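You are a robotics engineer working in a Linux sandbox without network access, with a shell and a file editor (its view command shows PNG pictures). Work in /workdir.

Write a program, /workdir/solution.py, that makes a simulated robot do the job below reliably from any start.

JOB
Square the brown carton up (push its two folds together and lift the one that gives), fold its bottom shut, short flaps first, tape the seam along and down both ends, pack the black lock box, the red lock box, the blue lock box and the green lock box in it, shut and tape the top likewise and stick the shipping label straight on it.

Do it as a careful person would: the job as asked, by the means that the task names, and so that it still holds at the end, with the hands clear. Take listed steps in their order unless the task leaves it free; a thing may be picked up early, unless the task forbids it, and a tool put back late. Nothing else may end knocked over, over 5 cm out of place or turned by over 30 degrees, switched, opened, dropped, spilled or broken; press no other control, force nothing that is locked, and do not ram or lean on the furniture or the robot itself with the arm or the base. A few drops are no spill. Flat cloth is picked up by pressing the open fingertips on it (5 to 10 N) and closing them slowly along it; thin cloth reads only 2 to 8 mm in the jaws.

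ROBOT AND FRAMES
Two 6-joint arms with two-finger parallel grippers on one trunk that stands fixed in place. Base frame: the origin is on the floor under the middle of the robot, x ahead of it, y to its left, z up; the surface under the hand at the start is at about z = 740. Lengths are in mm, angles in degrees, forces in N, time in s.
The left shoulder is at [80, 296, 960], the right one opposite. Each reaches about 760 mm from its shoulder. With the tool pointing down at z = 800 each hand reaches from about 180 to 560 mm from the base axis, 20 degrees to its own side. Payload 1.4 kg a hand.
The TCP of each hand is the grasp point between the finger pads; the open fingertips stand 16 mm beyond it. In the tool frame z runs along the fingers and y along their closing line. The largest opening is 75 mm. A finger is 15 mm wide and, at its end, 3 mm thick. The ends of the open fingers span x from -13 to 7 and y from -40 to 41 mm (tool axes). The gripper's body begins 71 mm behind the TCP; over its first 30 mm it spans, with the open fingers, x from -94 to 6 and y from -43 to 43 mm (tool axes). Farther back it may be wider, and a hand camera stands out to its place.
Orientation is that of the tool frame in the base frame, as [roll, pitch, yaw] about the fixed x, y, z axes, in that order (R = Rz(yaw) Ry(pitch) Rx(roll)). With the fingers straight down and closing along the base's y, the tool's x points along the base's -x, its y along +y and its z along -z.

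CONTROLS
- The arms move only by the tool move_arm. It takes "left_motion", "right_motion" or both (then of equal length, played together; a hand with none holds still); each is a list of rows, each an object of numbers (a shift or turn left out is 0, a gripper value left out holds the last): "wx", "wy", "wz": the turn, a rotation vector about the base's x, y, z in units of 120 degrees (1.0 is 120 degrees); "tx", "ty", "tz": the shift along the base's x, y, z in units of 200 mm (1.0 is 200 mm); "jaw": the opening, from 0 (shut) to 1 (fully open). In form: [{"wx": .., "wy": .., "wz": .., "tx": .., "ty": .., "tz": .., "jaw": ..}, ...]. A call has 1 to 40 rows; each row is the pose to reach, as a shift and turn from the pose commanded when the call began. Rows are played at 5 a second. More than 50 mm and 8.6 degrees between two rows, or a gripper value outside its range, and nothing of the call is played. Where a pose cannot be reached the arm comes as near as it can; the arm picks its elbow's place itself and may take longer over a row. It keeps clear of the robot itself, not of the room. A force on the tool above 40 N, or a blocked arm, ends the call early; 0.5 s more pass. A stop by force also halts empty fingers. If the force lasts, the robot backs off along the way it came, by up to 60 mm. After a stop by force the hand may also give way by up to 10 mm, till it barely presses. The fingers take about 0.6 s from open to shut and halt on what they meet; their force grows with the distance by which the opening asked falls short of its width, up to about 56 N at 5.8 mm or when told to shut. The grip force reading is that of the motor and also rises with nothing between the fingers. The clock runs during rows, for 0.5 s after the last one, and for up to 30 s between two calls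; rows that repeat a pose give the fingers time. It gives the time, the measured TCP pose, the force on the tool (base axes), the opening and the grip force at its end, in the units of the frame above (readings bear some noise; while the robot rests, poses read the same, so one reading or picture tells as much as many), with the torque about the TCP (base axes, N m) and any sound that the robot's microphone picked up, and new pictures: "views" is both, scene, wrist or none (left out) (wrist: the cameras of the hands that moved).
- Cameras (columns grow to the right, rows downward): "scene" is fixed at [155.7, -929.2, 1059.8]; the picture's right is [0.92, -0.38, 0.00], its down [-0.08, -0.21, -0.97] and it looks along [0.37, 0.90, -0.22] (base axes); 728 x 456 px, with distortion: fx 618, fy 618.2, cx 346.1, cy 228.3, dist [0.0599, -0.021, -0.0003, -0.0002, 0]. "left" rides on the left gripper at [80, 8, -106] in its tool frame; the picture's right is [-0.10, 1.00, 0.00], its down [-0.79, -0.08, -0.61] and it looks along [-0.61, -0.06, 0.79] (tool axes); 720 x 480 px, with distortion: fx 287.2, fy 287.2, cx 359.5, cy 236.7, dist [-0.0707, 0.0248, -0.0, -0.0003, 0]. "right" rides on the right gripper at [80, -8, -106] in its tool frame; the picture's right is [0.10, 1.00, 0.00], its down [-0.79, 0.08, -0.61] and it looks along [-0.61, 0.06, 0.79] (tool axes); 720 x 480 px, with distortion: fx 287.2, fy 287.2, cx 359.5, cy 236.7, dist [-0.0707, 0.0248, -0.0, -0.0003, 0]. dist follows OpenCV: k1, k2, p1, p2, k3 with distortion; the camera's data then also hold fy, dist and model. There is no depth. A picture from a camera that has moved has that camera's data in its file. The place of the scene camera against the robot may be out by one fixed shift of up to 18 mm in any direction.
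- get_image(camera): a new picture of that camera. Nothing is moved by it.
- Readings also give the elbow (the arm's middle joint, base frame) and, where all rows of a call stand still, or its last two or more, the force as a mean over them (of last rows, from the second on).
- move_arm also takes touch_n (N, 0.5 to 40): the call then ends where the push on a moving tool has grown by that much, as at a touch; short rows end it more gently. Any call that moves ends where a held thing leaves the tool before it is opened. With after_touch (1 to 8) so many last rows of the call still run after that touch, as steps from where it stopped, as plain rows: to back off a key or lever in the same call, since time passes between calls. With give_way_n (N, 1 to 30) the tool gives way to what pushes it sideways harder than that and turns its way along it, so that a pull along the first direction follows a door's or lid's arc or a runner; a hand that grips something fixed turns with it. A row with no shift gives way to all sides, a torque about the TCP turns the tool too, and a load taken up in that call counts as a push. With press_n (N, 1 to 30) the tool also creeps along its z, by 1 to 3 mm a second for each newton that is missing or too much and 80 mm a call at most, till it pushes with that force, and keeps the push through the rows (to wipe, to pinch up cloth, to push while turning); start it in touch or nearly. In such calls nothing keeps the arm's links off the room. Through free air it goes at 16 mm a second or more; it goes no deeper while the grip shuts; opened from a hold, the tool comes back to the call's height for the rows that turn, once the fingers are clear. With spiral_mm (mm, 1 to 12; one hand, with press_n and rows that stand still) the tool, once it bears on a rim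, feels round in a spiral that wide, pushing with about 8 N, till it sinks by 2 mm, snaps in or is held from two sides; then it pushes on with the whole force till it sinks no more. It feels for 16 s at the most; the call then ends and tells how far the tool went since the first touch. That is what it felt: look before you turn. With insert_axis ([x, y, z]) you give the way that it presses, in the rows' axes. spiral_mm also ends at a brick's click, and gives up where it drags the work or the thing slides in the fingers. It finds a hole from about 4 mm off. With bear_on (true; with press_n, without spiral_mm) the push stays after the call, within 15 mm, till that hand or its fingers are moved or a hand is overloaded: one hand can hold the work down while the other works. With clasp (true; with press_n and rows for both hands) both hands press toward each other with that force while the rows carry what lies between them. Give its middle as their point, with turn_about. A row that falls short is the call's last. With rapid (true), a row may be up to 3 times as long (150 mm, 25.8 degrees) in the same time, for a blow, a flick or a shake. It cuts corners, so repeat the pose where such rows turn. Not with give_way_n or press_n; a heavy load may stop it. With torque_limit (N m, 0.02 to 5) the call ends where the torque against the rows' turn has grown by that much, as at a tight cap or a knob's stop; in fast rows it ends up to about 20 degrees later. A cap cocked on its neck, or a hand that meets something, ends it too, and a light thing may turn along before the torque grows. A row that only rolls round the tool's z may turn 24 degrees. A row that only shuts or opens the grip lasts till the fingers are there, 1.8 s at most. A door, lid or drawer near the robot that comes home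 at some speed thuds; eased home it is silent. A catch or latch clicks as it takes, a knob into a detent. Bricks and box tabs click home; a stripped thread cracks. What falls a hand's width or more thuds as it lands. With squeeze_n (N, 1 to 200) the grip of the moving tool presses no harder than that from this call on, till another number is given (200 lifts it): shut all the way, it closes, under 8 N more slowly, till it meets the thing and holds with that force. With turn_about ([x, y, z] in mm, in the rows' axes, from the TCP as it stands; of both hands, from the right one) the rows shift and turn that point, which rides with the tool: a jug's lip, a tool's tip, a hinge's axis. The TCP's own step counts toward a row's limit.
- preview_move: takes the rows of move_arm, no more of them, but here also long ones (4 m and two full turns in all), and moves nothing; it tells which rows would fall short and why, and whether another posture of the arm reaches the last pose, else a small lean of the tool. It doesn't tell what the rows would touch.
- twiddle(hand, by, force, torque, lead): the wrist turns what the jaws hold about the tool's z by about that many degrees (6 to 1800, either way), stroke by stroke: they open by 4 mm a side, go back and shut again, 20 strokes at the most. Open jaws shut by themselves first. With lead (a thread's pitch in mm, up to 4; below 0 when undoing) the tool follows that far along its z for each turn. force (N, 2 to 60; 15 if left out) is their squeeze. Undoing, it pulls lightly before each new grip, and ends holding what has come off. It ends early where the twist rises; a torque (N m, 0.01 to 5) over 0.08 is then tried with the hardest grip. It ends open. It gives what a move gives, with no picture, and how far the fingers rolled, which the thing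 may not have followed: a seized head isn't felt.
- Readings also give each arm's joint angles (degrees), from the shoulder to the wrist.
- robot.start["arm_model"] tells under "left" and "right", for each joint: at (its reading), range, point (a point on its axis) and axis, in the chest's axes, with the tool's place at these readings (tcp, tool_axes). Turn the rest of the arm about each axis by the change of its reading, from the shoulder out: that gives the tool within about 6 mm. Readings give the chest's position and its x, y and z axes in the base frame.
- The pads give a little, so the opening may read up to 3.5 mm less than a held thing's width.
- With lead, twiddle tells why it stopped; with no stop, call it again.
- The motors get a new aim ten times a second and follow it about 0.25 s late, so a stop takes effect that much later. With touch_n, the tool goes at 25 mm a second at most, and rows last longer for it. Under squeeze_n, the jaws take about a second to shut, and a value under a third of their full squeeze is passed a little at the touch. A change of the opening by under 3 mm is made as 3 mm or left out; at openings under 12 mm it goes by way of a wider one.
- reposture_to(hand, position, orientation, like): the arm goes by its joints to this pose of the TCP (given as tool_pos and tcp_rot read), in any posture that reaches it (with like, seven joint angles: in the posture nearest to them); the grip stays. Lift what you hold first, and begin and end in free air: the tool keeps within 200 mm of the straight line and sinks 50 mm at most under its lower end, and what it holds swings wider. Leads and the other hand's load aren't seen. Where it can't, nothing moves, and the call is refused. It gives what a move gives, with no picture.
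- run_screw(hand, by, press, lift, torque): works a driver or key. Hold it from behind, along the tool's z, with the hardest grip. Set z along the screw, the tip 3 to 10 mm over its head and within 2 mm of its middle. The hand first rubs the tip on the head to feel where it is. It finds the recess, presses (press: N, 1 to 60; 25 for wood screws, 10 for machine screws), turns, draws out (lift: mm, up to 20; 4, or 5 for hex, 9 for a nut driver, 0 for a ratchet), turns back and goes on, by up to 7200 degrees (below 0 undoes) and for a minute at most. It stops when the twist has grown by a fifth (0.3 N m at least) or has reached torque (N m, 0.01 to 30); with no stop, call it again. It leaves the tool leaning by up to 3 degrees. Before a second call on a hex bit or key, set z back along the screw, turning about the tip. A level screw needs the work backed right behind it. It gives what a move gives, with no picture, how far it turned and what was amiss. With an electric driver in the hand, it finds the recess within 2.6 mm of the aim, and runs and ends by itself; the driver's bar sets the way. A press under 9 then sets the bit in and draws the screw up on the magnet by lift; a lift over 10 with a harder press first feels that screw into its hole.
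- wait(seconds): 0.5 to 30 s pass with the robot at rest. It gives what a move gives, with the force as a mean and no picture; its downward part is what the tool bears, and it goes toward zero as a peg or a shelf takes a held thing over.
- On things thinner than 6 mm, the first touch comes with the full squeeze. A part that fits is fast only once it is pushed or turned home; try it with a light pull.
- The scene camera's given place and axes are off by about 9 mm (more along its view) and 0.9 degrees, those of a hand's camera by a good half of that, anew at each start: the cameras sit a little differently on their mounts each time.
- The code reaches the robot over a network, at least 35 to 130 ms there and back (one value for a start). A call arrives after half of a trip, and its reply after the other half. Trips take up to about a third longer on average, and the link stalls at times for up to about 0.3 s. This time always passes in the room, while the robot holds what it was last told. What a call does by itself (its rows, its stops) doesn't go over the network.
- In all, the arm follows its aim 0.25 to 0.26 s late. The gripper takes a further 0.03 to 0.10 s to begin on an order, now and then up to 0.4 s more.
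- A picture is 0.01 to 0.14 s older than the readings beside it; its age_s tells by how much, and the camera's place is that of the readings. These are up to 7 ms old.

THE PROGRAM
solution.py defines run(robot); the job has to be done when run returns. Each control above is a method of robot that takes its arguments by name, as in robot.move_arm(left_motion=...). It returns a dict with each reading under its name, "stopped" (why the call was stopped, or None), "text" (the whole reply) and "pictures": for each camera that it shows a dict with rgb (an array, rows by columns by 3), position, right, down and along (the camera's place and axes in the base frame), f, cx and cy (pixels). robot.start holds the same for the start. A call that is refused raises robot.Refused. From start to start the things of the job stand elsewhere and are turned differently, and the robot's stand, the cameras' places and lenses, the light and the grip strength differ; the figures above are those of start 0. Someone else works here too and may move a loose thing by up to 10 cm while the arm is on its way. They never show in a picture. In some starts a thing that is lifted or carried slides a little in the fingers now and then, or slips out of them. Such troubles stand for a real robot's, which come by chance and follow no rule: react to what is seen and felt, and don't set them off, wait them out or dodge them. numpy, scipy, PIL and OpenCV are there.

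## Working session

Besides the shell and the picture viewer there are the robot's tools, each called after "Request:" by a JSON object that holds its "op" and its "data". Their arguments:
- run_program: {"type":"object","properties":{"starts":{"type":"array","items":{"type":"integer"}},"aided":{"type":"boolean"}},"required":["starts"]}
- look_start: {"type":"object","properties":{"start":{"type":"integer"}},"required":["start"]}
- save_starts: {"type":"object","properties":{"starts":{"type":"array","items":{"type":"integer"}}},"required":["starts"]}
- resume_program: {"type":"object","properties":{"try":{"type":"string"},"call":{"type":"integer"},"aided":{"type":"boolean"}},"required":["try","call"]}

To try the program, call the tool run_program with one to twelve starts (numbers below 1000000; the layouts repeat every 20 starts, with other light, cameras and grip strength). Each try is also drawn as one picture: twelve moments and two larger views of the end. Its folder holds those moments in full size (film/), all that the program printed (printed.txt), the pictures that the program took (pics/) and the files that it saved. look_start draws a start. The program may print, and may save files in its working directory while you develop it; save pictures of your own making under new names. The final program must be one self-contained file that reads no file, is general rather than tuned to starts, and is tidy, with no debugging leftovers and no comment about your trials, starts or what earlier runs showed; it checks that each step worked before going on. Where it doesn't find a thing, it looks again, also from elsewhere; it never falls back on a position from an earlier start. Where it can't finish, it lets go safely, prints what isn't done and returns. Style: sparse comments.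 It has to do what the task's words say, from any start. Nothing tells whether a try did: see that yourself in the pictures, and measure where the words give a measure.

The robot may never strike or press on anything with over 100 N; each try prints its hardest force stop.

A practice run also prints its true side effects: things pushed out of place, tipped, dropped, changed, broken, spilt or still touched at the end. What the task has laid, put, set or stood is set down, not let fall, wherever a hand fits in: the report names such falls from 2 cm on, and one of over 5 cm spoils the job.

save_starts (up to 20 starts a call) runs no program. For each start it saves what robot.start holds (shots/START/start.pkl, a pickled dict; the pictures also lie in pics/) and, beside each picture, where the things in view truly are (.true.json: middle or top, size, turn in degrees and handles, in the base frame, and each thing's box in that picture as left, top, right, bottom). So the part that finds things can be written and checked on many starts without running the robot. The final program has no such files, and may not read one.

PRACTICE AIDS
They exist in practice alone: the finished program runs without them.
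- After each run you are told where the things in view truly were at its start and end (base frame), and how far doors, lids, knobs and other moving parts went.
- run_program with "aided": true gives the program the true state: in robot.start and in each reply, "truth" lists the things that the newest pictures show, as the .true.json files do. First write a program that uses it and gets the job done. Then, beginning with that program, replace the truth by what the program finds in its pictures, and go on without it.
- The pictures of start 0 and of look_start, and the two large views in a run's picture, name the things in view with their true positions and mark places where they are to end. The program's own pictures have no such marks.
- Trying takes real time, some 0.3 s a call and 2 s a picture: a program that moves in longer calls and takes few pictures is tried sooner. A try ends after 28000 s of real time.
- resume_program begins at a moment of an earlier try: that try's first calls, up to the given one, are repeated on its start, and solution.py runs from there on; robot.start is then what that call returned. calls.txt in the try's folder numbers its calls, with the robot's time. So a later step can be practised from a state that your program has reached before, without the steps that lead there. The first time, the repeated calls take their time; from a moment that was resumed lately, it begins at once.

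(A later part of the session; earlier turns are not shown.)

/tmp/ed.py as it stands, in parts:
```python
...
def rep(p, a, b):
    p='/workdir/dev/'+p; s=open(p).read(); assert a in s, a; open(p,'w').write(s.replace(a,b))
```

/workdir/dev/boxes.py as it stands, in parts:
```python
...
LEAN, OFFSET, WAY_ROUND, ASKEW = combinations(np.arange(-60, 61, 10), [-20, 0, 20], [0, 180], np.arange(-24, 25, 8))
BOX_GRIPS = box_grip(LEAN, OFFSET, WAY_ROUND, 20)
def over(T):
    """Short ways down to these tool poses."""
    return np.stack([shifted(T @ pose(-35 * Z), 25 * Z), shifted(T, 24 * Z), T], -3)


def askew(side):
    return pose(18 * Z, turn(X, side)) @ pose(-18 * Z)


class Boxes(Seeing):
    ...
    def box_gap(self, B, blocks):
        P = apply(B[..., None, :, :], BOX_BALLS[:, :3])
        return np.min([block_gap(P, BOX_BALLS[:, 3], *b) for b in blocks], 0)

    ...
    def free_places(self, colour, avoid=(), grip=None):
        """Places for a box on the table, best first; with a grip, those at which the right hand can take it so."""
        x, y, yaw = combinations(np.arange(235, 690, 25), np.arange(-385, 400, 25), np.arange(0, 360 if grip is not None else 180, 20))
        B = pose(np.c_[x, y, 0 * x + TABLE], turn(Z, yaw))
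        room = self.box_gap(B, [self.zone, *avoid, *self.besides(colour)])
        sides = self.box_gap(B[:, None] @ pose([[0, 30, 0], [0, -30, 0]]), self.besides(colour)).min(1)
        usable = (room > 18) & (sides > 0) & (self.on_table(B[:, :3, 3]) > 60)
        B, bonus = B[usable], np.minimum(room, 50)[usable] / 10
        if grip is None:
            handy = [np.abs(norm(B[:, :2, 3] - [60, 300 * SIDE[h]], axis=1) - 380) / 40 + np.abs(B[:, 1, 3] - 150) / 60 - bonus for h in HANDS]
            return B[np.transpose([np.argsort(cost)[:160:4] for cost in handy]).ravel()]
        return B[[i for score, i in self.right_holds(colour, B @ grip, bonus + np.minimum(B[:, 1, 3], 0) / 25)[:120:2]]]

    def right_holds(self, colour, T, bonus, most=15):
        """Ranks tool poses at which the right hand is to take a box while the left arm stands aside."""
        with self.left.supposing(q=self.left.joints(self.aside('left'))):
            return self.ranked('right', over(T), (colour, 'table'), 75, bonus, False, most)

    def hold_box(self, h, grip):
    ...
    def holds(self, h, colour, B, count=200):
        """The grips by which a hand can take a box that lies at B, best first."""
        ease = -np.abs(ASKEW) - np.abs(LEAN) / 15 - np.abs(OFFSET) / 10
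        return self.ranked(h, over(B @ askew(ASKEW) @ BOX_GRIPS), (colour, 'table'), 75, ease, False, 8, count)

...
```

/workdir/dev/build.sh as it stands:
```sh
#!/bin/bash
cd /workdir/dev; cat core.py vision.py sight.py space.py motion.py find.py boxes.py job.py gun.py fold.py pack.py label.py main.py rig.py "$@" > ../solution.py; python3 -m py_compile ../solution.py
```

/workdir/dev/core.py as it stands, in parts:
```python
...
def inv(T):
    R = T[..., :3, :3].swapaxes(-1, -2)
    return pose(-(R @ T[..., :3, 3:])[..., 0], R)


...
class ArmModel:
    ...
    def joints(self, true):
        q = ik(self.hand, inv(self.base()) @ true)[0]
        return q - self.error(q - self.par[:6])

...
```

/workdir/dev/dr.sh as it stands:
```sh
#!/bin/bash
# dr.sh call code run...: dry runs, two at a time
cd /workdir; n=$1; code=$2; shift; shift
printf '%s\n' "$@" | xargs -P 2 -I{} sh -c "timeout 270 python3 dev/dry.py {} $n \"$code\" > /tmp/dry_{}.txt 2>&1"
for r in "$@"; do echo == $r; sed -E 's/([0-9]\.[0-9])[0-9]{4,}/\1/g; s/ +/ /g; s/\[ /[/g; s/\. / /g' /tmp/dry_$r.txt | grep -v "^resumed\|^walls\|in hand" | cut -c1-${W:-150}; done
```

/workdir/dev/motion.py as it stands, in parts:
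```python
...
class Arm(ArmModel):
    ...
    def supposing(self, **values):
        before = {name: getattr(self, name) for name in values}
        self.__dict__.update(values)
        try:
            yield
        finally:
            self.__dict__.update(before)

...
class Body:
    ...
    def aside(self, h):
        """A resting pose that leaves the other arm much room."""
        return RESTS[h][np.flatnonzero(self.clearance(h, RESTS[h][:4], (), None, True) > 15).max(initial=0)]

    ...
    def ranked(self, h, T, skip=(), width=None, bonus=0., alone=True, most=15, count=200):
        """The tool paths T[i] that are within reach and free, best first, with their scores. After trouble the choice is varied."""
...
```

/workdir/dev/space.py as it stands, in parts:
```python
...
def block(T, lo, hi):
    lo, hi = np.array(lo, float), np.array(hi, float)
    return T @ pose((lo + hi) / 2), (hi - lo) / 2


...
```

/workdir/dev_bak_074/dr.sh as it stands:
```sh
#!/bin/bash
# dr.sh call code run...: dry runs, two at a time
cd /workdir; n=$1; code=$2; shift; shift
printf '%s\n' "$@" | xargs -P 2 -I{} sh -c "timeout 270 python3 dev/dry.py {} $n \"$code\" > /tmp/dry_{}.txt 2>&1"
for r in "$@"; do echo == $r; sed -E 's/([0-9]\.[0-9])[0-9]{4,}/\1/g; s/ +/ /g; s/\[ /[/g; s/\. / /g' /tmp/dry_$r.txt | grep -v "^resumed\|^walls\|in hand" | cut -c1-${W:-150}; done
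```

```bash
cd /workdir; cat dev/motion.py
```

```text
STIFFNESS = np.array([80., 80, 80, 10, 10, 10])
STICTION = np.array([.25, .7, .6, .65, .6, .45])
TIP = np.array([-1.5, 0, 16.5])
NOTHING = np.zeros((0, 4))


class Failed(Exception):
    pass


class Stopped(Failed):
    pass


def facing(yaw=0, tilt=0, side=0, roll=0):
    """Tool axes: fingers down, tilted forward, swung to the left, rolled, and all that turned about the vertical."""
    return turn(Z, yaw) @ turn(X, side) @ turn(-Y, tilt) @ DOWN @ turn(Z, roll)


def tip_at(p, R, point=TIP):
    return pose(p, R) @ pose(-np.asarray(point, float))


RESTS = {h: pose([60, 300 * s, 0], turn(Z, s * np.arange(0, 81, 10))) @ pose([180, 30 * s, 990], facing(0, 15)) for h, s in SIDE.items()}


class Arm(ArmModel):
    """An arm's wanted joints, with the leads that make up for joint friction and for the force to be exerted."""

    def __init__(self, hand, read):
        super().__init__(hand)
        self.read = self.aim = read
        self.q = ik(hand, read)[0]
        self.lead, self.push, self.point = np.zeros(6), np.zeros(3), TIP
        self.width, self.jaw, self.held = 75., 75., NOTHING

    @property
    def now(self):
        q = ik(self.hand, self.read)[0]
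        return self.placed(q - self.par[12:18] * (self.lever(q) @ self.push))

    @property
    def goal(self):
        return self.placed(self.q)

    @property
    def tip(self):
        return apply(self.now, self.point)

    @property
    def lag(self):
        return apply(self.goal, self.point) - self.tip

    @property
    def gripping(self):
        return self.jaw == 0 and self.width > .8

    @property
    def idle(self):
        return self.load is None and not self.push.any() and not self.gripping

    def balls(self, T, width=None):
        return balls(self.hand, T, np.r_[hand_balls(self.hand, self.width if width is None else width), self.held])

    def hold(self, grip, balls, middle=(0, 0, 0), mass=0):
        """Takes on a thing, given by its spheres and its weight in its own frame, in which the tool is at grip."""
        self.load = (6, apply(inv(grip), middle), mass)
        self.held = np.c_[apply(inv(grip), balls[:, :3]), balls[:, 3]]

    @contextmanager
    def supposing(self, **values):
        before = {name: getattr(self, name) for name in values}
        self.__dict__.update(values)
        try:
            yield
        finally:
            self.__dict__.update(before)

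    def drop(self):
        self.held, self.load, self.point = NOTHING, None, TIP

    def lever(self, q):
        frames = chain(self.hand, q)
        A, O = joint_axes(self.hand, frames)
        return np.cross(A, apply(frames[6], self.point)[..., None, :] - O) / 1000

    def borne(self, q):
        return weight_torques(self.hand, q) - weight_torques(self.hand, q, self.load) if self.load else 0

    def step(self, q, push):
        """The next aim. The push is eased where the robot would take the arm to be blocked, or to meet its platform."""
        self.lead, self.q = np.clip(self.lead + 2 * (q - self.q), -.8 * STICTION, .8 * STICTION), q
        for share in np.linspace(1, .6, 9) if push.any() else [0]:
            self.push = share * push
            aim = fk(self.hand, np.clip(q + self.lead + self.ahead(q), LOW, HIGH))
            if not share or np.degrees(np.abs(self.lever(q) @ self.push / STIFFNESS)).max() < 21.5 and self.off_platform(aim) > 3:
                break
        return aim

    def off_platform(self, T):
        P, r = balls(self.hand, T, hand_balls(self.hand, self.width))
        return block_gap(P[..., 4:, :], r[4:], *FURNITURE['platform'])

    def ahead(self, q):
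        torque = self.lever(q) @ self.push
        return np.degrees((torque + self.borne(q)) / STIFFNESS) + self.par[12:18] * torque

    def exerted(self):
        """The force on the surroundings, from how far the joints trail their aim."""
        q = ik(self.hand, self.read)[0]
        torque = STIFFNESS * np.radians(ik(self.hand, self.aim)[0] - q - self.lead) - self.borne(q)
        w = 1 / (STIFFNESS * np.radians(STICTION))
        return np.linalg.lstsq(self.lever(q) * w[:, None], torque * w, rcond=None)[0]

    def within_reach(self, T):
        room = self.room(T)
        if room.min() < 0:
            raise Failed(f'the {self.hand} hand cannot reach {T[room.argmin(), :3, 3].round()}')
        return self.joints(T)


class Body:
    """Both arms, moved in the true base frame."""

    def __init__(self, robot):
        self.robot, self.reply = robot, robot.start
        self.arms = {h: Arm(h, self.reading(h)) for h in HANDS}
        self.left, self.right = self.arms['left'], self.arms['right']
        self.blocks, self.carrying, self.doubt = dict(FURNITURE), None, 0

    def reading(self, h):
        return pose(self.reply[h + '_tool_pos'], Rotation.from_euler('xyz', self.reply[h + '_tcp_rot'], degrees=True).as_matrix())

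    def take(self, reply):
        self.reply = reply
        for h, arm in self.arms.items():
            arm.read, arm.width = self.reading(h), reply[h + '_gripper_width']

    def view(self, h):
        arm = self.arms[h]
        view = View(self.reply['pictures'][h], h, arm.read, arm.width)
        view.T = arm.camera(view.read, view.told)
        return view

    def other(self, h):
        return self.right if h == 'left' else self.left

    def arm_gap(self, left, right, widths=(None, None)):
        """Room between the arms, both as they truly stand and as the robot's own guard reckons."""
        true, aimed = [], []
        for arm, T, width in zip((self.left, self.right), (left, right), widths):
            q = arm.joints(T)
            true += arm.balls(T, width)
            with arm.supposing(held=NOTHING):
                aimed += guarded(*arm.balls(fk(arm.hand, q + arm.ahead(q)), width))
        return np.minimum(ball_gap(*true), ball_gap(*aimed) - 10)

    def gaps(self, h, T, skip=(), width=None, alone=False):
        """Room between an arm and each thing, itself and, last, the other arm."""
        P, r = self.arms[h].balls(T, width)
        gaps = [block_gap(P[..., 4:, :], r[4:], *b) for name, b in self.blocks.items() if not name.startswith(skip)]
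        gaps.append(ball_gap(P[..., :4, :], r[:4], P[..., 9:, :], r[9:]) + 10)
        if not alone:
            gaps.append(ball_gap(*guarded(P, r), *guarded(*self.other(h).balls(self.other(h).goal))) - 15)
        return np.array(gaps)

    def clearance(self, *args):
        return self.gaps(*args).min(0)

    def play(self, paths, jaw=None, push=None, hold=0, views=None, **options):
        n = max(len(p) for p in paths.values())
        options = {'squeeze_n': 200, **options} if jaw else options
        aims = {}
        for h, path in paths.items():
            arm = self.arms[h]
            arm.jaw = (jaw or {}).get(h, arm.jaw)
            before, after = arm.push, np.asarray((push or {}).get(h, arm.push), float)
            aims[h] = [arm.step(path[min(i, len(path) - 1)], before + (after - before) * min(1, (i + 1) / n)) for i in range(n + hold)]
        rows, last = [], {h: self.arms[h].aim for h in paths}
        for i in range(n + hold):
            parts = int(max(max(np.array(apart(last[h], aims[h][i])) / [49, 8.4]) for h in paths)) + 1
            rows += [{h: blend(last[h], aims[h][i], (k + 1) / parts) for h in paths} for k in range(parts)]
            last = rows[-1]
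        for k in range(0, len(rows), 40):
            args = dict(options, views=views) if views and k + 40 >= len(rows) else dict(options)
            for h in paths:
                arm, args[h + '_motion'] = self.arms[h], []
                A = arm.aim
                for row in rows[k:k + 40]:
                    arm.aim = T = row[h]
                    v = np.r_[rotvec(T[:3, :3] @ A[:3, :3].T) / 120, (T[:3, 3] - A[:3, 3]) / 200]
                    args[h + '_motion'].append(dict(zip(('wx', 'wy', 'wz', 'tx', 'ty', 'tz'), map(float, v))))
                    if h in (jaw or {}):
                        args[h + '_motion'][-1]['jaw'] = float(np.clip(jaw[h] / 75, 0, 1))
            self.take(self.robot.move_arm(**args))
            if self.reply['stopped'] or any('out of reach' in key for key in self.reply):
                reason = self.reply['stopped']
                for h in HANDS if reason else paths:
                    self.aim_anew(h)
                raise Stopped(reason or 'an arm fell short of its aim')

    def aim_anew(self, h):
        """After a stop the robot's own aim is not known; it is set to where the hand is."""
        arm = self.arms[h]
        arm.aim, arm.q, arm.lead = arm.read, ik(h, arm.read)[0], np.zeros(6)
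        aim = arm.step(arm.q, 0 * Z)
        with suppress(self.robot.Refused):
            self.take(self.robot.reposture_to(hand=h, position=aim[:3, 3].tolist(), like=list(self.reply[h + '_joint angles']),
                                              orientation=Rotation.from_matrix(aim[:3, :3]).as_euler('xyz', degrees=True).tolist()))
            arm.aim = aim

    def go(self, left=None, right=None, speed=150., spin=38., rows=1, **options):
        """Straight moves through the given poses; two hands keep step with each other."""
        given = {h: np.reshape(g, (-1, 4, 4)) for h, g in zip(HANDS, (left, right)) if g is not None}
        goals = {h: np.concatenate([[self.arms[h].goal], g]) for h, g in zip(given, np.broadcast_arrays(*given.values()))}
        steps = [apart(g[:-1], g[1:]) for g in goals.values()]
        times = np.r_[0, np.cumsum(np.max([np.maximum(d / speed, a / spin) for d, a in steps], 0) + 1e-4)]
        at = np.interp(np.linspace(0, times[-1], max(int(5 * times[-1]) + 1, rows) + 1)[1:], times, np.arange(len(times)))
        index = np.minimum(at.astype(int), len(times) - 2)
        return self.play({h: self.arms[h].within_reach(np.array([blend(g[i], g[i + 1], a - i) for i, a in zip(index, at)]))
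                          for h, g in goals.items()}, **options)

    def stay(self, *hands, **options):
        return self.play({h: [self.arms[h].q] for h in hands}, **options)

    def release(self, h, width):
        """Lets the surface take the weight over, then opens."""
        self.arms[h].drop()
        self.carrying = None
        with suppress(Stopped):
            self.stay(h, hold=1)
        self.stay(h, jaw={h: width}, hold=2)

    def above(self, h, height):
        """The hand's pose raised, and leant as far as its reach demands."""
        arm = self.arms[h]
        out = np.cross(unit((arm.goal[:3, 3] - [60, 300 * SIDE[h], 0]) * [1, 1, 0]), Z)
        T = pose(arm.goal[:3, 3] + height * Z, turn(out, np.arange(0, 31, 3)) @ arm.goal[:3, :3])
        return T[np.argmax(np.minimum(arm.room(T), 3))]

    def between(self, h, a, b, speed=230., spin=40.):
        T = fk(h, np.linspace(a, b, 11))
        d, turned = apart(T[:-1], T[1:])
        return np.linspace(a, b, int(50 * max(d.max() / speed, turned.max() / spin)) + 2)[1:]

    def route(self, h, goal, skip=(), width=None):
        print('   TIGHT', h, self.count, ([n for n in self.blocks if not n.startswith(skip)] + ['self', 'other'])[self.gaps(h, goal, skip, width).argmin()], self.clearance(h, goal, skip, width).round()) if self.clearance(h, goal, skip, width) < -3 else 0  # dev
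        ends = [(goal if hand == h else self.arms[hand].goal)[None] for hand in HANDS]
        free = self.clearance(h, goal, skip, width, True) > -14 and self.arm_gap(*ends)[0] > -8
        for margin, rise in ((25, 70), (18, 70), (12, 100), (18, 500), (5, 150), (5, 500), (0, 500)) if free else ():
            path = self.search(h, goal, skip, width, margin, rise)
            if path is not None:
                return path
        raise Failed(f'no free way for the {h} hand to {goal[:3, 3].round()}')

    def search(self, h, goal, skip, width, margin, rise):
        """The shortest free way in joint space over at most two out of many random stops, which are not much higher than its ends."""
        arm, rng = self.arms[h], np.random.default_rng([margin, rise, self.doubt])
        ends = np.array([arm.goal, goal])
        a, b = arm.q, arm.within_reach(ends[1:])[0]
        tight = self.gaps(h, ends, skip, width)[:, None] - 3

        def clear(q):
            T = arm.placed(q)
            need = (tight + margin / 80 * norm(T[:, None, :3, 3] - ends[:, :3, 3], axis=-1)).min(2)
            return (self.gaps(h, T, skip, width) - np.minimum(need, margin)).min(0)

        if clear(self.between(h, a, b, 80, 20)).min() >= 0:
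            return self.between(h, a, b)

        def passable(A, B):
            A, B = np.broadcast_arrays(A, B)
            ok = np.ones(len(A), bool)
            for t in (8, 1, 15, 4, 12, 2, 6, 10, 14, 3, 5, 7, 9, 11, 13):
                if ok.any():
                    ok[ok] = clear(A[ok] + (B - A)[ok] * t / 16) >= 0
            return ok

        T = blend(*ends, np.clip(rng.uniform(-.6, 1.6, 240), 0, 1))
        shift = rng.uniform(0, 160, (240, 1)) * Z - rng.uniform(0, 70, (240, 1)) * T[:, :3, 2] + rng.normal(0, 1, (240, 3)) * rng.uniform(20, 70, (240, 1))
        T = pose(T[:, :3, 3] + shift, turn(rng.normal(0, 8, (240, 3))) @ T[:, :3, :3])
        loose = a + (b - a) * rng.random((120, 1)) + rng.normal(0, 1, (120, 6)) * rng.uniform(5, 35, (120, 1))
        stops = np.r_[arm.joints(T[arm.room(T) > 0]), loose[((loose > LOW + 5) & (loose < HIGH - 8)).all(1) & (loose[:, 2] > 25)]]
        stops = stops[(clear(stops) > 0) & (arm.placed(stops)[:, 2, 3] < ends[:, 2, 3].max(initial=1000) + rise)]
        A, B = np.r_[[a], stops[passable(a, stops)]], np.r_[[b], stops[passable(b, stops)]]
        far = lambda d: norm(d * [2, 2, 1.5, 1, 1, .7], axis=-1)
        order = np.argsort((far(A - a)[:, None] + far(A[:, None] - B) + far(B - b)).ravel())
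        for part in (order[:80], order[80:1600:12], rng.permutation(order)[:200]):
            i, j = np.divmod(part, len(B))
            ok = passable(A[i], B[j])
            for p, q in zip(A[i[ok]], B[j[ok]]):
                legs = [leg for leg in ((a, p), (p, q), (q, b)) if far(leg[0] - leg[1]) > 0]
                if all(clear(self.between(h, *leg, 80, 20)).min() >= -2 for leg in legs):
                    return np.concatenate([self.between(h, *leg) for leg in legs])
        return None

    def free_route(self, h, goal, skip, width):
        """A route, for which the other arm steps aside if it is idle and in the way."""
        arm, other = self.arms[h], self.other(h)
        if other.idle:
            if self.gaps(h, goal, skip, width)[-1] > 8:
                with suppress(Failed):
                    return self.route(h, goal, skip, width)
            with arm.supposing(q=arm.joints(goal)):
                aside = self.resting_pose(other.hand)
            print('   aside', other.hand, self.count, aside[:3, 3])  # dev
            self.play({other.hand: self.route(other.hand, aside)})
        return self.route(h, goal, skip, width)

    def travel(self, left=None, right=None, skip=(), **options):
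        """Free moves round all known things; both hands at once where their ways stay apart."""
        goals = {h: g for h, g in zip(HANDS, (left, right)) if g is not None}
        widths = {h: max(self.arms[h].width, options.get('jaw', {}).get(h, 0)) for h in goals}
        if len(goals) == 1:
            (h, goal), = goals.items()
            return self.play({h: self.free_route(h, goal, skip, widths[h])}, **options)
        first = max(HANDS, key=lambda h: self.clearance(h, goals[h], skip))
        second, arm = self.other(first).hand, self.arms[first]
        paths = {first: self.route(first, goals[first], skip, widths[first])}
        with arm.supposing(q=paths[first][-1]):
            paths[second] = self.route(second, goals[second], skip, widths[second])
        for delay in range(0, len(paths[first]) + 4, 4):
            both = {first: paths[first], second: np.r_[np.tile(self.arms[second].q, (delay, 1)), paths[second]]}
            rows = np.arange(max(map(len, both.values())))
            gap = self.arm_gap(*[self.arms[h].placed(both[h][np.minimum(rows, len(both[h]) - 1)]) for h in HANDS])
            if gap.min() >= min(25, gap[0], gap[-1]) - 2:
                break
        return self.play(both, **options)

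    def resting_pose(self, h):
        return RESTS[h][np.argmax(np.minimum(self.clearance(h, RESTS[h]), 35))]

    def aside(self, h):
        """A resting pose that leaves the other arm much room."""
        return RESTS[h][np.flatnonzero(self.clearance(h, RESTS[h][:4], (), None, True) > 15).max(initial=0)]

    def park(self, *hands):
        goals = {h: self.resting_pose(h) for h in hands if apart(self.arms[h].goal, RESTS[h])[0].min() > 5}
        if goals:
            self.travel(**goals)

    def ranked(self, h, T, skip=(), width=None, bonus=0., alone=True, most=15, count=200):
        """The tool paths T[i] that are within reach and free, best first, with their scores. After trouble the choice is varied."""
        room = np.minimum(self.arms[h].room(T).min(1), 15)
        bonus = bonus - np.random.default_rng(self.doubt).uniform(0, 3 * self.doubt, len(T))
        steady = np.abs(np.diff(ik(h, T)[0], axis=1)).max((1, 2), initial=0) < 45
        order = np.argsort(-room - bonus)
        order = order[((room > 2) & steady)[order]]
        found = []
        for k in range(0, min(len(order), 1600), 40):
            i = order[k:k + 40]
            gap = self.clearance(h, T[i], skip, width, alone).min(1)
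            found += [(min(r, g / most * 15) + b, j) for j, r, g, b in zip(i, room[i], gap, bonus[i]) if g > 0]
            if len(found) >= count:
                break
        return sorted(found, reverse=True)

    def pair(self, paths, ranks, widths=(0, 0)):
        """Of two hands' ranked paths, the best two that keep apart."""
        pairs = sorted(((a + b, i, j) for a, i in ranks['left'] for b, j in ranks['right']), reverse=True)
        pairs = np.array(pairs[:60] + pairs[60::max(len(pairs) // 240, 1)]).reshape(-1, 3)
        best = (-999, None, None)
        for k in range(0, len(pairs), 20):
            score, i, j = pairs[k:k + 20].T
            i, j = i.astype(int), j.astype(int)
            gap = self.arm_gap(paths['left'][i], paths['right'][j], widths).min(1)
            score = np.where(gap > 4, score + np.minimum(gap, 20), -999)
            best = max(best, (score.max(), i[score.argmax()], j[score.argmax()]), key=lambda b: b[0])
        return best
```

```bash
cd /workdir; grep -n "feeder\|label" dev/find.py dev/space.py | cut -c1-220; cat dev/pack.py
```

```text
dev/find.py:116:        self.boxes, self.label, self.flat, self.gun = {}, None, None, None
dev/find.py:118:            self.put_label(place(p))
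dev/find.py:121:            if self.label is None or norm(p[:2] - self.label[:2, 3]) > 75:
dev/find.py:132:        things = {'label': self.label, 'carton': self.flat, 'tape gun': self.gun, **{c + ' box': self.boxes.get(c) for c in COLOURS}}
dev/find.py:287:    def put_label(self, F):
dev/find.py:288:        self.label = F
dev/find.py:289:        self.blocks['feeder'] = block(F, [-60, -33, 0], [60, 86, 75])
dev/find.py:290:        self.blocks['label'] = block(F, [-38, -57, 72], [38, 57, 76])


SLOTS = ((False, 1), (False, -1), (True, 1), (True, -1))


class PackJob(FoldJob):
    def inside(self, x, y, z, tilt, yaw):
        """A box in the carton, by its middle and that middle's height over the floor."""
        x, y, z, tilt, yaw = np.broadcast_arrays(x, y, z + FLOOR - TALL / 2 - self.below, tilt, yaw)
        return self.carton @ pose(np.stack([x, y, z], -1), turn(-Y, tilt) @ turn(Z, yaw)) @ pose(-18 * Z)

    def in_carton(self, B):
        return apply(inv(self.carton), apply(B, 18 * Z))

    def slot_ways(self, slot, grips):
        """For each grip, the best way of lowering a box into a corner of the carton: score, grip, the box's way and the least gap on it."""
        (far, end), arm = slot, self.right
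        x, y, tilt, way_round, layer = (a[:, None] for a in combinations(
            [22, 28, 34] if far else [-18, -12, -6], [54] if end > 0 else np.arange(-60, -46, 3), [10, 15, 20] if far else [-4, 0, 4], [90, -90], [0, 37]))
        share, heights = np.array([0, .35, .75, 1, 1]), np.array([195, 145, 100, 62, 21]) + layer * np.array([0, 0, 0, .4, 1])
        B = self.inside(x * share, y * (.6 + .4 * share), heights + np.abs(tilt) / 2, 15 + (tilt - 15) * np.minimum(1.6 * share, 1), way_round)
        walls = [b for name, b in self.blocks.items() if name.startswith(('carton wall', 'carton flap', *self.packed))]
        loose = self.box_gap(B, walls).min(1)
        usable = (layer[:, 0] > 0) == (loose[layer[:, 0] == 0].max() < -3)
        others = tuple(name for name in self.blocks if not name.startswith(('carton wall', 'carton flap', 'leaflet', *self.packed)))
        found = []
        for grip in grips:
            room = arm.room(B @ grip).min(1)
            i = np.flatnonzero((room > 1) & usable)
            if len(i):
                with arm.supposing(held=NOTHING):
                    gap = self.clearance('right', B[i] @ grip, others, 63, True).min(1)
                score = np.minimum(gap, 7) + np.minimum(loose[i], 7) + np.minimum(room[i], 8) / 2 - np.abs(tilt[i, 0]) / 10 - x[i, 0] * (not far) / 8
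                k = score.argmax()
                found.append((score[k], grip, B[i[k]], min(gap[k], loose[i[k]])))
                self.info = np.array([gap[k], loose[i[k]], room[i[k]], x[i[k], 0], y[i[k], 0], tilt[i[k], 0], way_round[i[k], 0], layer[i[k], 0]])  # dev
        if not found:
            raise Failed('no way into the carton')
        return sorted(found, key=lambda f: -f[0])

    def draw_near(self, colour):
        """The shut fingers draw a box to the near wall."""
        x, y, z = self.in_carton(self.boxes[colour])
        tilt, lean, off, way_round = (a[:, None] for a in combinations([0, 4, 8, 12], np.arange(0, 25, 4), np.arange(-20, 21, 5), [90, -90]))
        tips = np.stack(np.broadcast_arrays([x + 20, x + 42, x + 42, -16, -6, -6], (y + off) * [.6, 1, 1, 1, 1, .6], z + np.array([150, 40, 6, 6, 40, 150])), -1)
        ways = self.carton @ tip_at(tips, turn(-Y, np.maximum(tilt, [8, 0, 0, 0, 0, 0])) @ turn(Z, way_round) @ turn(-Y, lean) @ axes(-Z, x=X))
        gap = self.clearance('right', ways, ('carton inside', colour), 0, True).min(1)
        aside = np.maximum(np.abs(off - way_round / 15) - 8, 0)[:, 0]
        i = np.argmax(np.where(self.right.room(ways).min(1) > 1, np.minimum(gap, 6) - aside / 2, -99))
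        print('draw', gap[i], [a[i, 0] for a in (tilt, lean, off, way_round)])  # dev
        if not self.arrive({'right': ways[i, 0]}, self.find_carton, jaw={'right': 0}):
            return
        self.go(right=ways[i, 1:3], speed=90, hold=1)
        if norm(self.right.lag) < 12:
            self.go(right=ways[i, 3], speed=35, push={'right': -self.carton[:3, 0]}, hold=2)
            self.state('drawn', apply(inv(self.carton), self.right.tip), self.right.exerted())  # dev
            self.go(right=ways[i, 4:], speed=110, push={'right': 0 * Z})
            self.put_box(colour, self.inside(-45, y, 18, 0, 90))
        else:
            self.go(right=ways[i, 1::-1], speed=110)

    def look_inside(self):
        """Finds the carton and the boxes on its floor anew."""
        self.find_carton()
        K, unseen = self.carton, list(self.packed)
        panels = [(K @ flap_pose(side, 0), K @ flap_pose(side, angle), (LONG if side % 180 == 0 else WIDE) / 2) for side, angle in self.flaps.items()]
        for look in ((250, 85, 0), (260, 75, 50), (260, 75, -50)):
            for view in self.watch(apply(K, -10 * Z), ('right',), *look) if unseen else ():
                view.hide(pose(), [np.r_[apply(W, [[0, -a, -TALL], [0, a, -TALL]]), apply(F, [[0, -a, FLAP], [0, a, FLAP]])]
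                                   for W, F, a in panels if apply(inv(W), view.T[:3, 3])[0] > 0], 3)
                for colour in list(unseen):
                    others = [self.boxes[c][:2, 3] for c in self.packed if c != colour]
                    right = lambda p: all(norm(p[:2] - q) > 48 for q in others) and (np.abs(self.in_carton(place(p))[:2]) < [55, 85]).all()
                    p = PACKED_TOP.spot([view], placing(self.boxes[colour]), (.75, 100), 60, np.arange(-45, 46, 7.5), right)
                    print('   inside', self.count, colour, [(round(f[1], 2), round(f[2])) for f in PACKED_TOP.fits])  # dev
                    if p is not None:
                        self.put_box(colour, place(p, TABLE + FLOOR))
                        unseen.remove(colour)
        self.show_packed()  # dev
        print('unseen', unseen)  # dev

    def pack_box(self, colour, slot):
        lean, offset = combinations([16, 20, 24], [-28, -20, -12, -4, 4])
        for attempt in range(8):
            self.set_up()
            options = [(o[0] - abs(apply(o[1], TIP)[0]) / 30, o[1]) for o in self.slot_ways(slot, box_grip(lean, offset, 0, 16))]
            score, grips = map(np.array, zip(*sorted((o for o in options if o[0] > max(o[0] for o in options) - 1.5), key=lambda o: -o[0])))
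            both = (pose(R=turn(Z, [0, 180.]))[:, None] @ grips).reshape(-1, 4, 4)
            found = self.right_holds(colour, self.boxes[colour] @ both, np.tile(score, 2), 10)
            if not found:
                if not self.move_box(colour, self.free_places(colour, [block(self.carton, *outline(self.below)[[0, -1]])], grips[0])):
                    break
                continue
            twin, i = divmod(found[0][1], len(grips))
            self.put_box(colour, self.boxes[colour] @ pose(R=turn(Z, 180. * twin)))
            self.park('left')
            if self.take_box('right', colour, grips[i]):
                if self.enter(slot, -2 - 3 * attempt):
                    return
                self.set_box('right', self.boxes[colour])
        raise Failed(f'the {colour} box cannot be packed')

    def enter(self, slot, least):
        """Lowers the box in the hand into the carton. False where there is no way in as it sits in the fingers."""
        for attempt in range(5):
            score, grip, way, gap = self.slot_ways(slot, [self.grip])[0]
            print('slot', self.carrying, round(score, 1), self.info, apply(grip, TIP), rotvec(grip[:3, :3] @ axes(-Z, x=X).T))  # dev
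            if gap < least:
                return False
            there = self.arrive({'right': way[0] @ grip}, self.find_carton)
            self.check_box('right')
            if there and near(grip, self.grip, 3, 3):
                way = way @ self.grip
                self.go(right=way[1:4], speed=70, spin=25)
                if norm(self.right.lag) < 12:
                    self.leave_box(way)
                    return True
                self.go(right=way[2::-1], speed=70, spin=25)
                self.inspect_carton()
        return False

    def leave_box(self, way):
        colour = self.carrying
        self.go(right=way[4], speed=40, hold=1)
        self.show_box('right', colour)  # dev
        B = self.right.now @ inv(self.grip)
        self.release('right', 63)
        self.put_box(colour, place([*apply(B, 18 * Z)[:2], bearing(B[:3, 0])], TABLE + FLOOR))
        self.packed.append(colour)
        self.go(right=way[3::-1], speed=110)

    def seek_box(self, colour):
        """Finds a box that has left the fingers, on the table or in the carton."""
        with suppress(Failed):
            self.find_box(colour)
        if self.taped and (np.abs(self.in_carton(self.boxes[colour])[:2]) < [WIDE / 2, LONG / 2]).all():
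            self.packed.append(colour)
            self.look_inside()

    def pack(self):
        for colour, (far, end) in zip(COLOURS, SLOTS):
            if colour not in self.packed:
                self.pack_box(colour, (far, end))
                if far:
                    self.look_inside()
            for attempt in range(3):
                if not far and len(self.packed) < 3 and -36 < self.in_carton(self.boxes[colour])[0] < 20:
                    self.draw_near(colour)
                    self.look_inside()
```

```bash
cd /workdir; cat dev/label.py dev/main.py; grep -n "'label'" dev/*.py | grep -v "^dev/e[0-9]\|old\|label.py" | cut -c1-200
```

```text
LABEL_BAR, LABEL_FREE = -28., 99.
LABEL_BALLS = np.array([[x, y, z, 14] for x in (-26, 0, 26) for y, z in ((12, 0), (38, -3), (62, -8), (85, -15), (70, -35))])


def tab(F, y, z, pitch):
    """The label's held end over the frame F, pointing down by pitch."""
    y, z, pitch = np.broadcast_arrays(y, z, np.asarray(pitch, float))
    return F @ pose(np.stack([0 * y, y, z], -1), turn(-X, pitch))


class LabelJob(PackJob):
    labelled = False

    def find_label(self, views=()):
        F = self.label
        spot = lambda views: LABEL_TOP.spot(views, placing(F), (.8, 200), turns=np.arange(-60, 61, 7.5))
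        self.put_label(place(self.find('label', apply(F, 75 * Z), spot, views, ('left',), 260.)))
        return near(F, self.label, 6, 3)

    def label_place(self):
        return self.carton @ pose([-32, 0, TALL / 2 + 2], turn(Z, 180))

    def plan_label(self):
        """The left hand's grip on the label's free end, and its way in and up again."""
        pitch, swing, up = (a[:, None] for a in combinations(np.arange(0, 41, 5), np.arange(-50, 51, 10), [1, -1]))
        grips = tip_at(0 * Z, turn(Z, swing) @ np.array([axes(Y, y=s * Z) for s in up[:, 0]])[:, None])
        pinch = tab(self.label @ pose(75 * Z), LABEL_BAR, 0, pitch) @ pose((57 - LABEL_FREE - LABEL_BAR) * Y) @ grips
        peel = tab(self.label @ pose(75 * Z), [-37, -22, -7, -7], [11, 44, 76, 125], pitch + (30 - pitch) * [.3, 1, 1, 1]) @ grips
        ways = np.concatenate([shifted(pinch @ pose(-50 * Z), -pitch[..., None] / 4 * Z), shifted(pinch, -pitch[..., None] / 4 * Z), pinch, peel], 1)
        stick = tab(self.label_place(), [-10, -32], [120, 8], 30) @ grips
        ease = np.minimum(self.left.room(stick).min(1), 10) * 2 - pitch[:, 0] / 4 - np.abs(swing[:, 0]) / 8 - 20
        found = self.ranked('left', ways, ('label', 'table', *COLOURS), 40, ease, most=6)
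        if not found:
            raise Failed('the label is out of reach')
        i = found[0][1]
        print('label', found[0][0], pitch[i, 0], swing[i, 0], up[i, 0])  # dev
        return grips[i, 0], ways[i]

    def take_label(self):
        """Pinches the end that stands out from the feeder and peels the label off."""
        arm = self.left
        self.park('right')
        self.find_label()
        self.grip, way = self.plan_label()
        self.travel(left=way[0], jaw={'left': 40})
        self.go(left=way[1], speed=50, hold=1)
        self.go(left=way[2], rows=5, jaw={'left': 0}, hold=4)
        self.go(left=way[3:], speed=30, hold=1, views='wrist')
        self.show_label()  # dev
        arm.hold(self.grip, LABEL_BALLS)
        self.carrying = 'label'
        del self.blocks['label']

    def check_label(self):
        """Looks from above how the label sits in the fingers. False where it sits otherwise than was thought."""
        F = self.left.now @ inv(self.grip)

        def spot(views):
            with self.left.supposing(held=NOTHING):
                views = self.seen()
            slips = [[x, y, 0, 0, 0, yaw] for x in (0, -8, 8) for y in (0, -10) for yaw in (0, -8, 8, -16, 16)]
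            seen, share, length = HELD_LABEL.carried(views, F, [6, 6, 2, 4, 1.5, 10], slips)
            print('   in hand label', placing(inv(F) @ seen), round(share, 2), round(length))  # dev
            return place(placing(inv(F) @ seen) * [1, 0, 1], 0) if share > .7 and length > 180 else None

        slip = self.find('label', apply(F, 50 * Y), spot, (), ('right',), 230.)
        self.grip = inv(slip) @ self.grip
        self.left.hold(self.grip, LABEL_BALLS)
        return near(slip, pose(), 10, 4)

    def plan_dabs(self, G, left):
        """How the right hand stands to press the label down, its fingers spread across it."""
        lean, side, way_round = combinations(np.arange(-10, 51, 10), [-8, -4, 0, 4, 8], [90, -90])
        R = G[:3, :3] @ turn(-X, lean) @ turn(Y, side) @ turn(Z, way_round) @ DOWN
        ways = tip_at(apply(G, [[0, 50, 40], [0, 50, 0], [0, 20, 0], [0, -54, 0], [0, -54, 20]]), R[:, None])
        found = self.ranked('right', ways, 'carton', 60, -np.abs(side) - np.abs(lean - 15) / 10)
        if not found:
            raise Failed('the label cannot be pressed on')
        with self.left.supposing(held=NOTHING):
            score, i = max((score + min(self.arm_gap(left, ways[i, 2], (0, 60)), 15), i) for score, i in found)
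        print('dabs', score, lean[i], side[i], way_round[i])  # dev
        return R[i]

    def dab(self, G, R, places, stay=False):
        for y in places:
            T = tip_at(apply(G, y * Y), R)
            self.go(right=shifted(T, 8 * Z), speed=70)
            self.go(right=T, rows=4, push={'right': -7 * Z}, hold=1)
            if not (stay and y == places[-1]):
                self.go(right=shifted(T, 8 * Z), rows=2, push={'right': 0 * Z})

    def stick_label(self):
        """The label's far end lands first and is pressed on; the left hand slips out, and the rest is pressed on."""
        for attempt in range(4):
            self.travel(left=tab(self.label_place(), -10, 90, 30) @ self.grip, hold=1)
            self.show_label()  # dev
            if self.check_label() & self.find_carton(self.seen(), ('right',)):
                break
        G = self.label_place()
        way = tab(G, [-10, -10, -21, -27, -30, -32], [80, 61, 45, 30, 18, 10], 30) @ self.grip
        R = self.plan_dabs(G, way[-1])
        self.go(left=way[0], speed=50, hold=1)
        self.go(left=way[1:], speed=25, hold=1)
        self.show_label()  # dev
        self.left.held = NOTHING
        self.travel(right=tip_at(apply(G, [0, 50, 40]), R), jaw={'right': 44})
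        self.dab(G, R, (50, 35, 20), True)
        self.go(left=shifted(way[-1], 4 * Z), jaw={'left': 10}, hold=3)
        self.go(left=shifted(way[-1], 4 * Z - 45 * G[:3, 1]), speed=25)
        self.left.drop()
        self.carrying, self.labelled = None, True
        self.go(left=self.above('left', 50) @ pose(-40 * Z), right=shifted(self.right.goal, 8 * Z), push={'right': 0 * Z})
        self.dab(G, R, (7, -6, -19, -32, -45))
        self.go(right=self.above('right', 50))

    def smooth_label(self):
        """Looks where the label lies and presses it on all over."""
        self.park('left')
        G = self.label_place()
        spot = lambda views: STUCK_LABEL.spot(views, placing(G), (.7, 150), 40, np.arange(-15, 16, 5))
        L = place(self.find('label', G[:3, 3], spot, (), ('right',), 230.), G[2, 3])
        print('   stuck', placing(inv(G) @ L), [(round(f[1], 2), round(f[2])) for f in STUCK_LABEL.fits])  # dev
        self.show_label()  # dev
        R = self.plan_dabs(L, self.left.goal)
        self.travel(right=tip_at(apply(L, [0, 50, 40]), R), jaw={'right': 56})
        self.dab(L, R, np.linspace(50, -50, 7))
        self.stay('right', jaw={'right': 14})
        self.dab(L, R, np.linspace(-50, 50, 8))
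        self.go(right=self.above('right', 50), views='wrist')
        self.show_label()  # dev
        if not near(G, L, 40, 8):
            print('The label is not straight.')

    def put_label_on(self):
        if not self.labelled:
            if self.carrying is None:
                self.set_up()
                self.take_label()
            self.stick_label()
        self.smooth_label()

    def put_label_back(self):
        way = tab(self.label @ pose(75 * Z), -42, [70, 3], 15) @ self.grip
        self.travel(left=way[0])
        self.go(left=way[1], speed=30)
        self.release('left', 10)
        self.go(left=way[1] @ pose(-50 * Z), speed=25)


class Packer(LabelJob):
    def back_off(self, h):
        arm, height = self.arms[h], 70
        if arm.load is None:
            arm.point = TIP
            if arm.gripping:
                self.stay(h, jaw={h: arm.width + 24}, hold=2)
        if self.carton is not None and (np.abs(apply(inv(self.carton), arm.tip)[:2]) < [WIDE / 2, LONG / 2]).all():
            height = max(height, self.carton[2, 3] + TALL / 2 + FLAP + 30 - arm.tip[2])
        for goal in (lambda: self.above(h, 15) @ pose(-15 * Z), lambda: self.above(h, height)):
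            with suppress(Failed):
                self.go(**{h: goal()}, speed=60)

    def recover(self):
        """Takes the force off, backs both hands away, sets down what they hold and finds what may have moved."""
        thing, lost = self.carrying, False
        h = 'left' if self.left.load else 'right'
        self.stay(*HANDS, push={h: 0 * Z for h in HANDS}, hold=3)
        if thing not in (None, 'label') and self.arms[h].width < 15:
            F = place(placing(self.arms[h].now @ inv(self.grip)))
            self.put_gun(F @ ON_EDGE[0]) if thing == 'gun' else self.put_box(thing, F)
            self.release(h, 0)
            lost = True
        for hand in HANDS:
            self.back_off(hand)
        if self.carton is not None:
            with suppress(Failed):
                self.inspect_carton()
        if thing == 'gun':
            self.find_gun() if lost else self.lay_gun(self.gun)
        elif thing in COLOURS:
            self.seek_box(thing) if lost else self.set_box(h, self.boxes[thing])
        self.park(*HANDS)

    def seal(self, end):
        """Folds the upper end shut and tapes it; once more where the tape broke."""
        for last in (False, True):
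            if self.taped == end:
                self.ready_gun()
                self.find_carton()
                self.set_up()
                self.fold()
                self.fetch_gun()
                self.tape(last)
                self.lay_gun(self.gun)
        self.find_carton()
        print('sealed', self.taped, self.shut)  # dev
        if not self.shut:
            self.taped = end
            raise Failed('the tape does not hold')

    def turn_over(self):
        self.ready_gun()
        self.set_up()

    def steps(self):
        return (('looking the table over', self.survey), ('making room', self.choose_work_place), ('squaring the carton up', self.square),
                ('standing it on end', self.set_up), ('folding and taping the bottom', partial(self.seal, 0)), ('turning it over', self.turn_over),
                ('packing the boxes', self.pack), ('folding and taping the top', partial(self.seal, 1)), ('labelling', self.put_label_on),
                ('putting the tape gun back', self.return_gun), ('clearing the hands', lambda: self.park(*HANDS)))

    def work_through(self):
        steps, trouble = self.steps(), (Failed, self.robot.Refused)
        for k, (name, step) in enumerate(steps):
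            if not self.first <= k < self.last: continue  # dev
            for self.doubt in range(5):
                try:
                    print('STEP', k, name, self.count, self.reply['time'], round(time.process_time()))  # dev
                    step()
                    break
                except trouble as reason:
                    print(f'Trouble with {name}: {reason}')
                    print('TROUBLE at', self.count)  # dev
                for retry in range(2):
                    with suppress(*trouble):
                        self.recover()
                        break
                    print('RECOVERY failed', self.count)  # dev
            else:
                with suppress(*trouble):
                    if self.carrying == 'label':
                        self.put_label_back()
                    self.park(*HANDS)
                return print('Not done: ' + ', '.join(name for name, step in steps[k:]))
        print('DONE', self.count, self.reply['time'])  # dev
dev/bx.py:12:            g.blocks['feeder'] = block(F, [-60, -57, 0], [60, 96, 77]); B['label']=F
dev/bx.py:27:    L=B.get('label')
dev/camerr.py:15:        T = [t for t in json.load(open(f'shots/{s}/pics/000_{h}.true.json'))['things'] if 'box' in t and 'size' in t and ('lock' in t['name'] or 'label' in t['name'])]
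dev/chk2.py:14:        if 'lock' in n or 'label' in n or n=='brown carton':
dev/dry.py:30:    if name == 'label' and self.carrying: return pose()
dev/dry.py:31:    if name == 'label' and self.labelled: return placing(self.label_place())
dev/dry.py:34:    return placing({'flat carton': self.flat, 'tape gun': self.gun, 'label': self.label}.get(name, self.boxes.get(name.split()[0])))
dev/find.py:132:        things = {'label': self.label, 'carton': self.flat, 'tape gun': self.gun, **{c + ' box': self.boxes.get(c) for c in COLOURS}}
dev/find.py:290:        self.blocks['label'] = block(F, [-38, -57, 72], [38, 57, 76])
dev/lay.py:16:        elif 'label' in n: rect(t['centre'],t['yaw'],-60,60,-22,96,(90,)*3); rect(t['centre'],t['yaw'],-38,38,-57,57,(220,220,220))
dev/main.py:21:        if thing not in (None, 'label') and self.arms[h].width < 15:
dev/main.py:83:                    if self.carrying == 'label':
dev/rig.py:61:            if was and 'pivot' not in t and 'inside' not in t['name'] and norm(np.subtract(t['centre'], was['centre'])) > 9 and not any(s in t['name'] for s in (str(self.carrying), 'labe
dev/rig.py:113:    MEMO = ("seam", "bias", "trim", "end", "grip", "flaps", "below", 'carton', 'blocks', 'gun', 'boxes', 'label', 'notes', 'start', 'known', 'top', 'flat', 'shear',
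```

```bash
cd /workdir/dev; cat > /tmp/ed1.py <<'E'
from ed import *
rep('find.py', "block(F, [-38, -57, 72], [38, 57, 76])", "block(F, [-38, -57, 0], [38, 57, 76])")
rep('boxes.py', """        return B[[i for score, i in self.right_holds(colour, B @ grip, bonus + np.minimum(B[:, 1, 3], 0) / 25)[:120:2]]]

    def right_holds(self, colour, T, bonus, most=15):
        \"\"\"Ranks tool poses at which the right hand is to take a box while the left arm stands aside.\"\"\"
        with self.left.supposing(q=self.left.joints(self.aside('left'))):
            return self.ranked('right', over(T), (colour, 'table'), 75, bonus, False, most)
""", """        return B[[i for score, i in self.right_holds(colour, B, B @ grip, bonus + np.minimum(B[:, 1, 3], 0) / 25)[:120:2]]]

    def lifts(self, h, colour, B, T, bonus, most=15, count=200):
        \"\"\"Ranks tool poses for taking a box at B, which has to rise clear of the label's free end.\"\"\"
        free = np.flatnonzero(self.box_gap(over(T) @ (inv(T) @ B)[:, None], [self.blocks['label']]).min(1) > 5)
        return [(score, free[i]) for score, i in self.ranked(h, over(T[free]), (colour, 'table'), 75, bonus[free], False, most, count)]

    def right_holds(self, *args):
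        \"\"\"The same for the right hand while the left arm stands aside.\"\"\"
        with self.left.supposing(q=self.left.joints(self.aside('left'))):
            return self.lifts('right', *args)
""")
rep('boxes.py', "return self.ranked(h, over(B @ askew(ASKEW) @ BOX_GRIPS), (colour, 'table'), 75, ease, False, 8, count)", "return self.lifts(h, colour, B, B @ askew(ASKEW) @ BOX_GRIPS, ease, 8, count)")
rep('pack.py', "self.right_holds(colour, self.boxes[colour] @ both,", "self.right_holds(colour, self.boxes[colour], self.boxes[colour] @ both,")
E
PYTHONPATH=. python3 /tmp/ed1.py && grep -n "right_holds" *.py | grep -v old | cut -c1-120; cd ..; dev/build.sh e50.py; cat dev/dry.py; cat dev/all.sh
```

```text
# dry run against a perfect robot and perfect sight: dry.py run call [experiment code]
import os, sys
os.makedirs('/tmp/dry%d' % os.getpid(), exist_ok=True); os.chdir('/tmp/dry%d' % os.getpid())
open('out.txt','w').close()
exec(open('/workdir/solution.py').read())
src, n0 = sys.argv[1], int(sys.argv[2])
class Fake:
    Refused = Exception
    def __init__(s):
        l = [l for l in pickle.load(open(f'/workdir/runs/{src}/log2.pkl','rb')) if l['n']==n0][0]; s.start = dict(l['reply']); s.r = dict(s.start)
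    def move_arm(s, **a):
        r = dict(s.r); r.pop('pictures', None); r['truth'] = []
        for h in HANDS:
            if h+'_motion' in a:
                T = fk(h, g.arms[h].q)
                r[h+'_tool_pos'] = list(T[:3,3]); r[h+'_tcp_rot'] = list(Rotation.from_matrix(T[:3,:3]).as_euler('xyz', degrees=True))
                n = len(a[h+'_motion']); j = a[h+'_motion'][-1].get('jaw')
                if j is not None: r[h+'_gripper_width'] = 75*j or {20: 55, 200: 22, 15: 22}.get(a.get('squeeze_n'), 3 * ('squeeze_n' in a))
                if j == 0 and a.get('squeeze_n') == 200 and n > 8: r[h+'_gripper_width'] = 0
        r['time'] = round(r['time']+n*.2+.6,1); r['stopped']=None; r['heard']='rip' if g.carrying=='gun' else None
        s.r = r
        return r
class V:
    T = pose(); hide = lambda *a: 0; hand = 'right'
Seeing.seen = lambda s, *a: [V()]
def _find(self, name, target, spot, views=(), hands=HANDS, far=330., wide=None):
    if not views: self.watch(target, hands, far)
    if name == 'carton':
        K = self.carton; return np.array([*K[:2, 3], bearing(K[:3, 1]) - 90, 0, *self.flaps.values()])
    if name == 'label' and self.carrying: return pose()
    if name == 'label' and self.labelled: return placing(self.label_place())
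    if name == "tape gun": return self.gun
    if name == 'flat carton': return placing(self.flat), 1, 1000, 11
    return placing({'flat carton': self.flat, 'tape gun': self.gun, 'label': self.label}.get(name, self.boxes.get(name.split()[0])))
Seeing.find = _find
Shape.fit = lambda s, v, p: (np.array(p, float), 1, 1000 - abs(p[3]))
Shape.carried = lambda s, v, F, *a: (F, 1, 1000)
Shape.fits = []
Rig.wall_angle = lambda s: 0
Shape.spot = lambda s, v, p, *a: np.array(p, float); View.hide = Rig.show_packed = Rig.show_label = Rig.state = Rig.against = Rig.show_box = Rig.show_gun = Rig.frame = Rig.survey = lambda *a: None
Rig.find_carton = Seeing.find_carton; Rig.inspect_carton = lambda s, *a: s.find_carton(); Shape.stays = lambda *a: True
_lf = Job.lift_fold; Job.lift_fold = lambda s, *a: setattr(s, 'ajar', True) or _lf(s, *a)
g = Rig(Fake()).resume(src)
g.__dict__.setdefault('home', g.gun); g.__dict__.pop('seen', 0)
try: exec(sys.argv[3]) if len(sys.argv) > 3 else main(g)
except Failed as e: print('FAILED', e)
except Exception as e:
    import traceback; print(traceback.format_exc()[-900:])
_print(''.join(l for l in open('out.txt') if l[0] != '#')[-int(os.environ.get('N', 6000)):], 'end', g.reply['time'], round(time.process_time()), flush=True)
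os._exit(0)
#!/bin/bash
# all.sh code: dry run of every layout
cd /workdir; N=40000 W=${W:-110} dev/dr.sh 17 "$1" 100_start400 093_start281 089_start262 089_start263 093_start284 095_start305 078_start206 100_start407 100_start408 100_start409 089_start270 100_start411 100_start412 100_start413 084_start14 085_start255 089_start256 085_start257 089_start278 100_start419
```

```bash
cd /workdir; time dev/all.sh "g.do(1,7)" > /tmp/all.txt 2>&1; grep -c "STEP 6" /tmp/all.txt; grep -i "trouble\|failed\|error\|Not done" /tmp/all.txt | cut -c1-160 | sort | uniq -c | head -20; grep -c "^ end\|^end" /tmp/all.txt
```

```text
20
      3 TROUBLE at 143
      6 TROUBLE at 144
      2 TROUBLE at 153
      6 TROUBLE at 154
      1 TROUBLE at 164
      1 TROUBLE at 174
      1 TROUBLE at 185
     20 Trouble with squaring the carton up: the carton cannot be squared up
20
real	9m24.720s
user	17m41.569s
sys	0m22.262s
```

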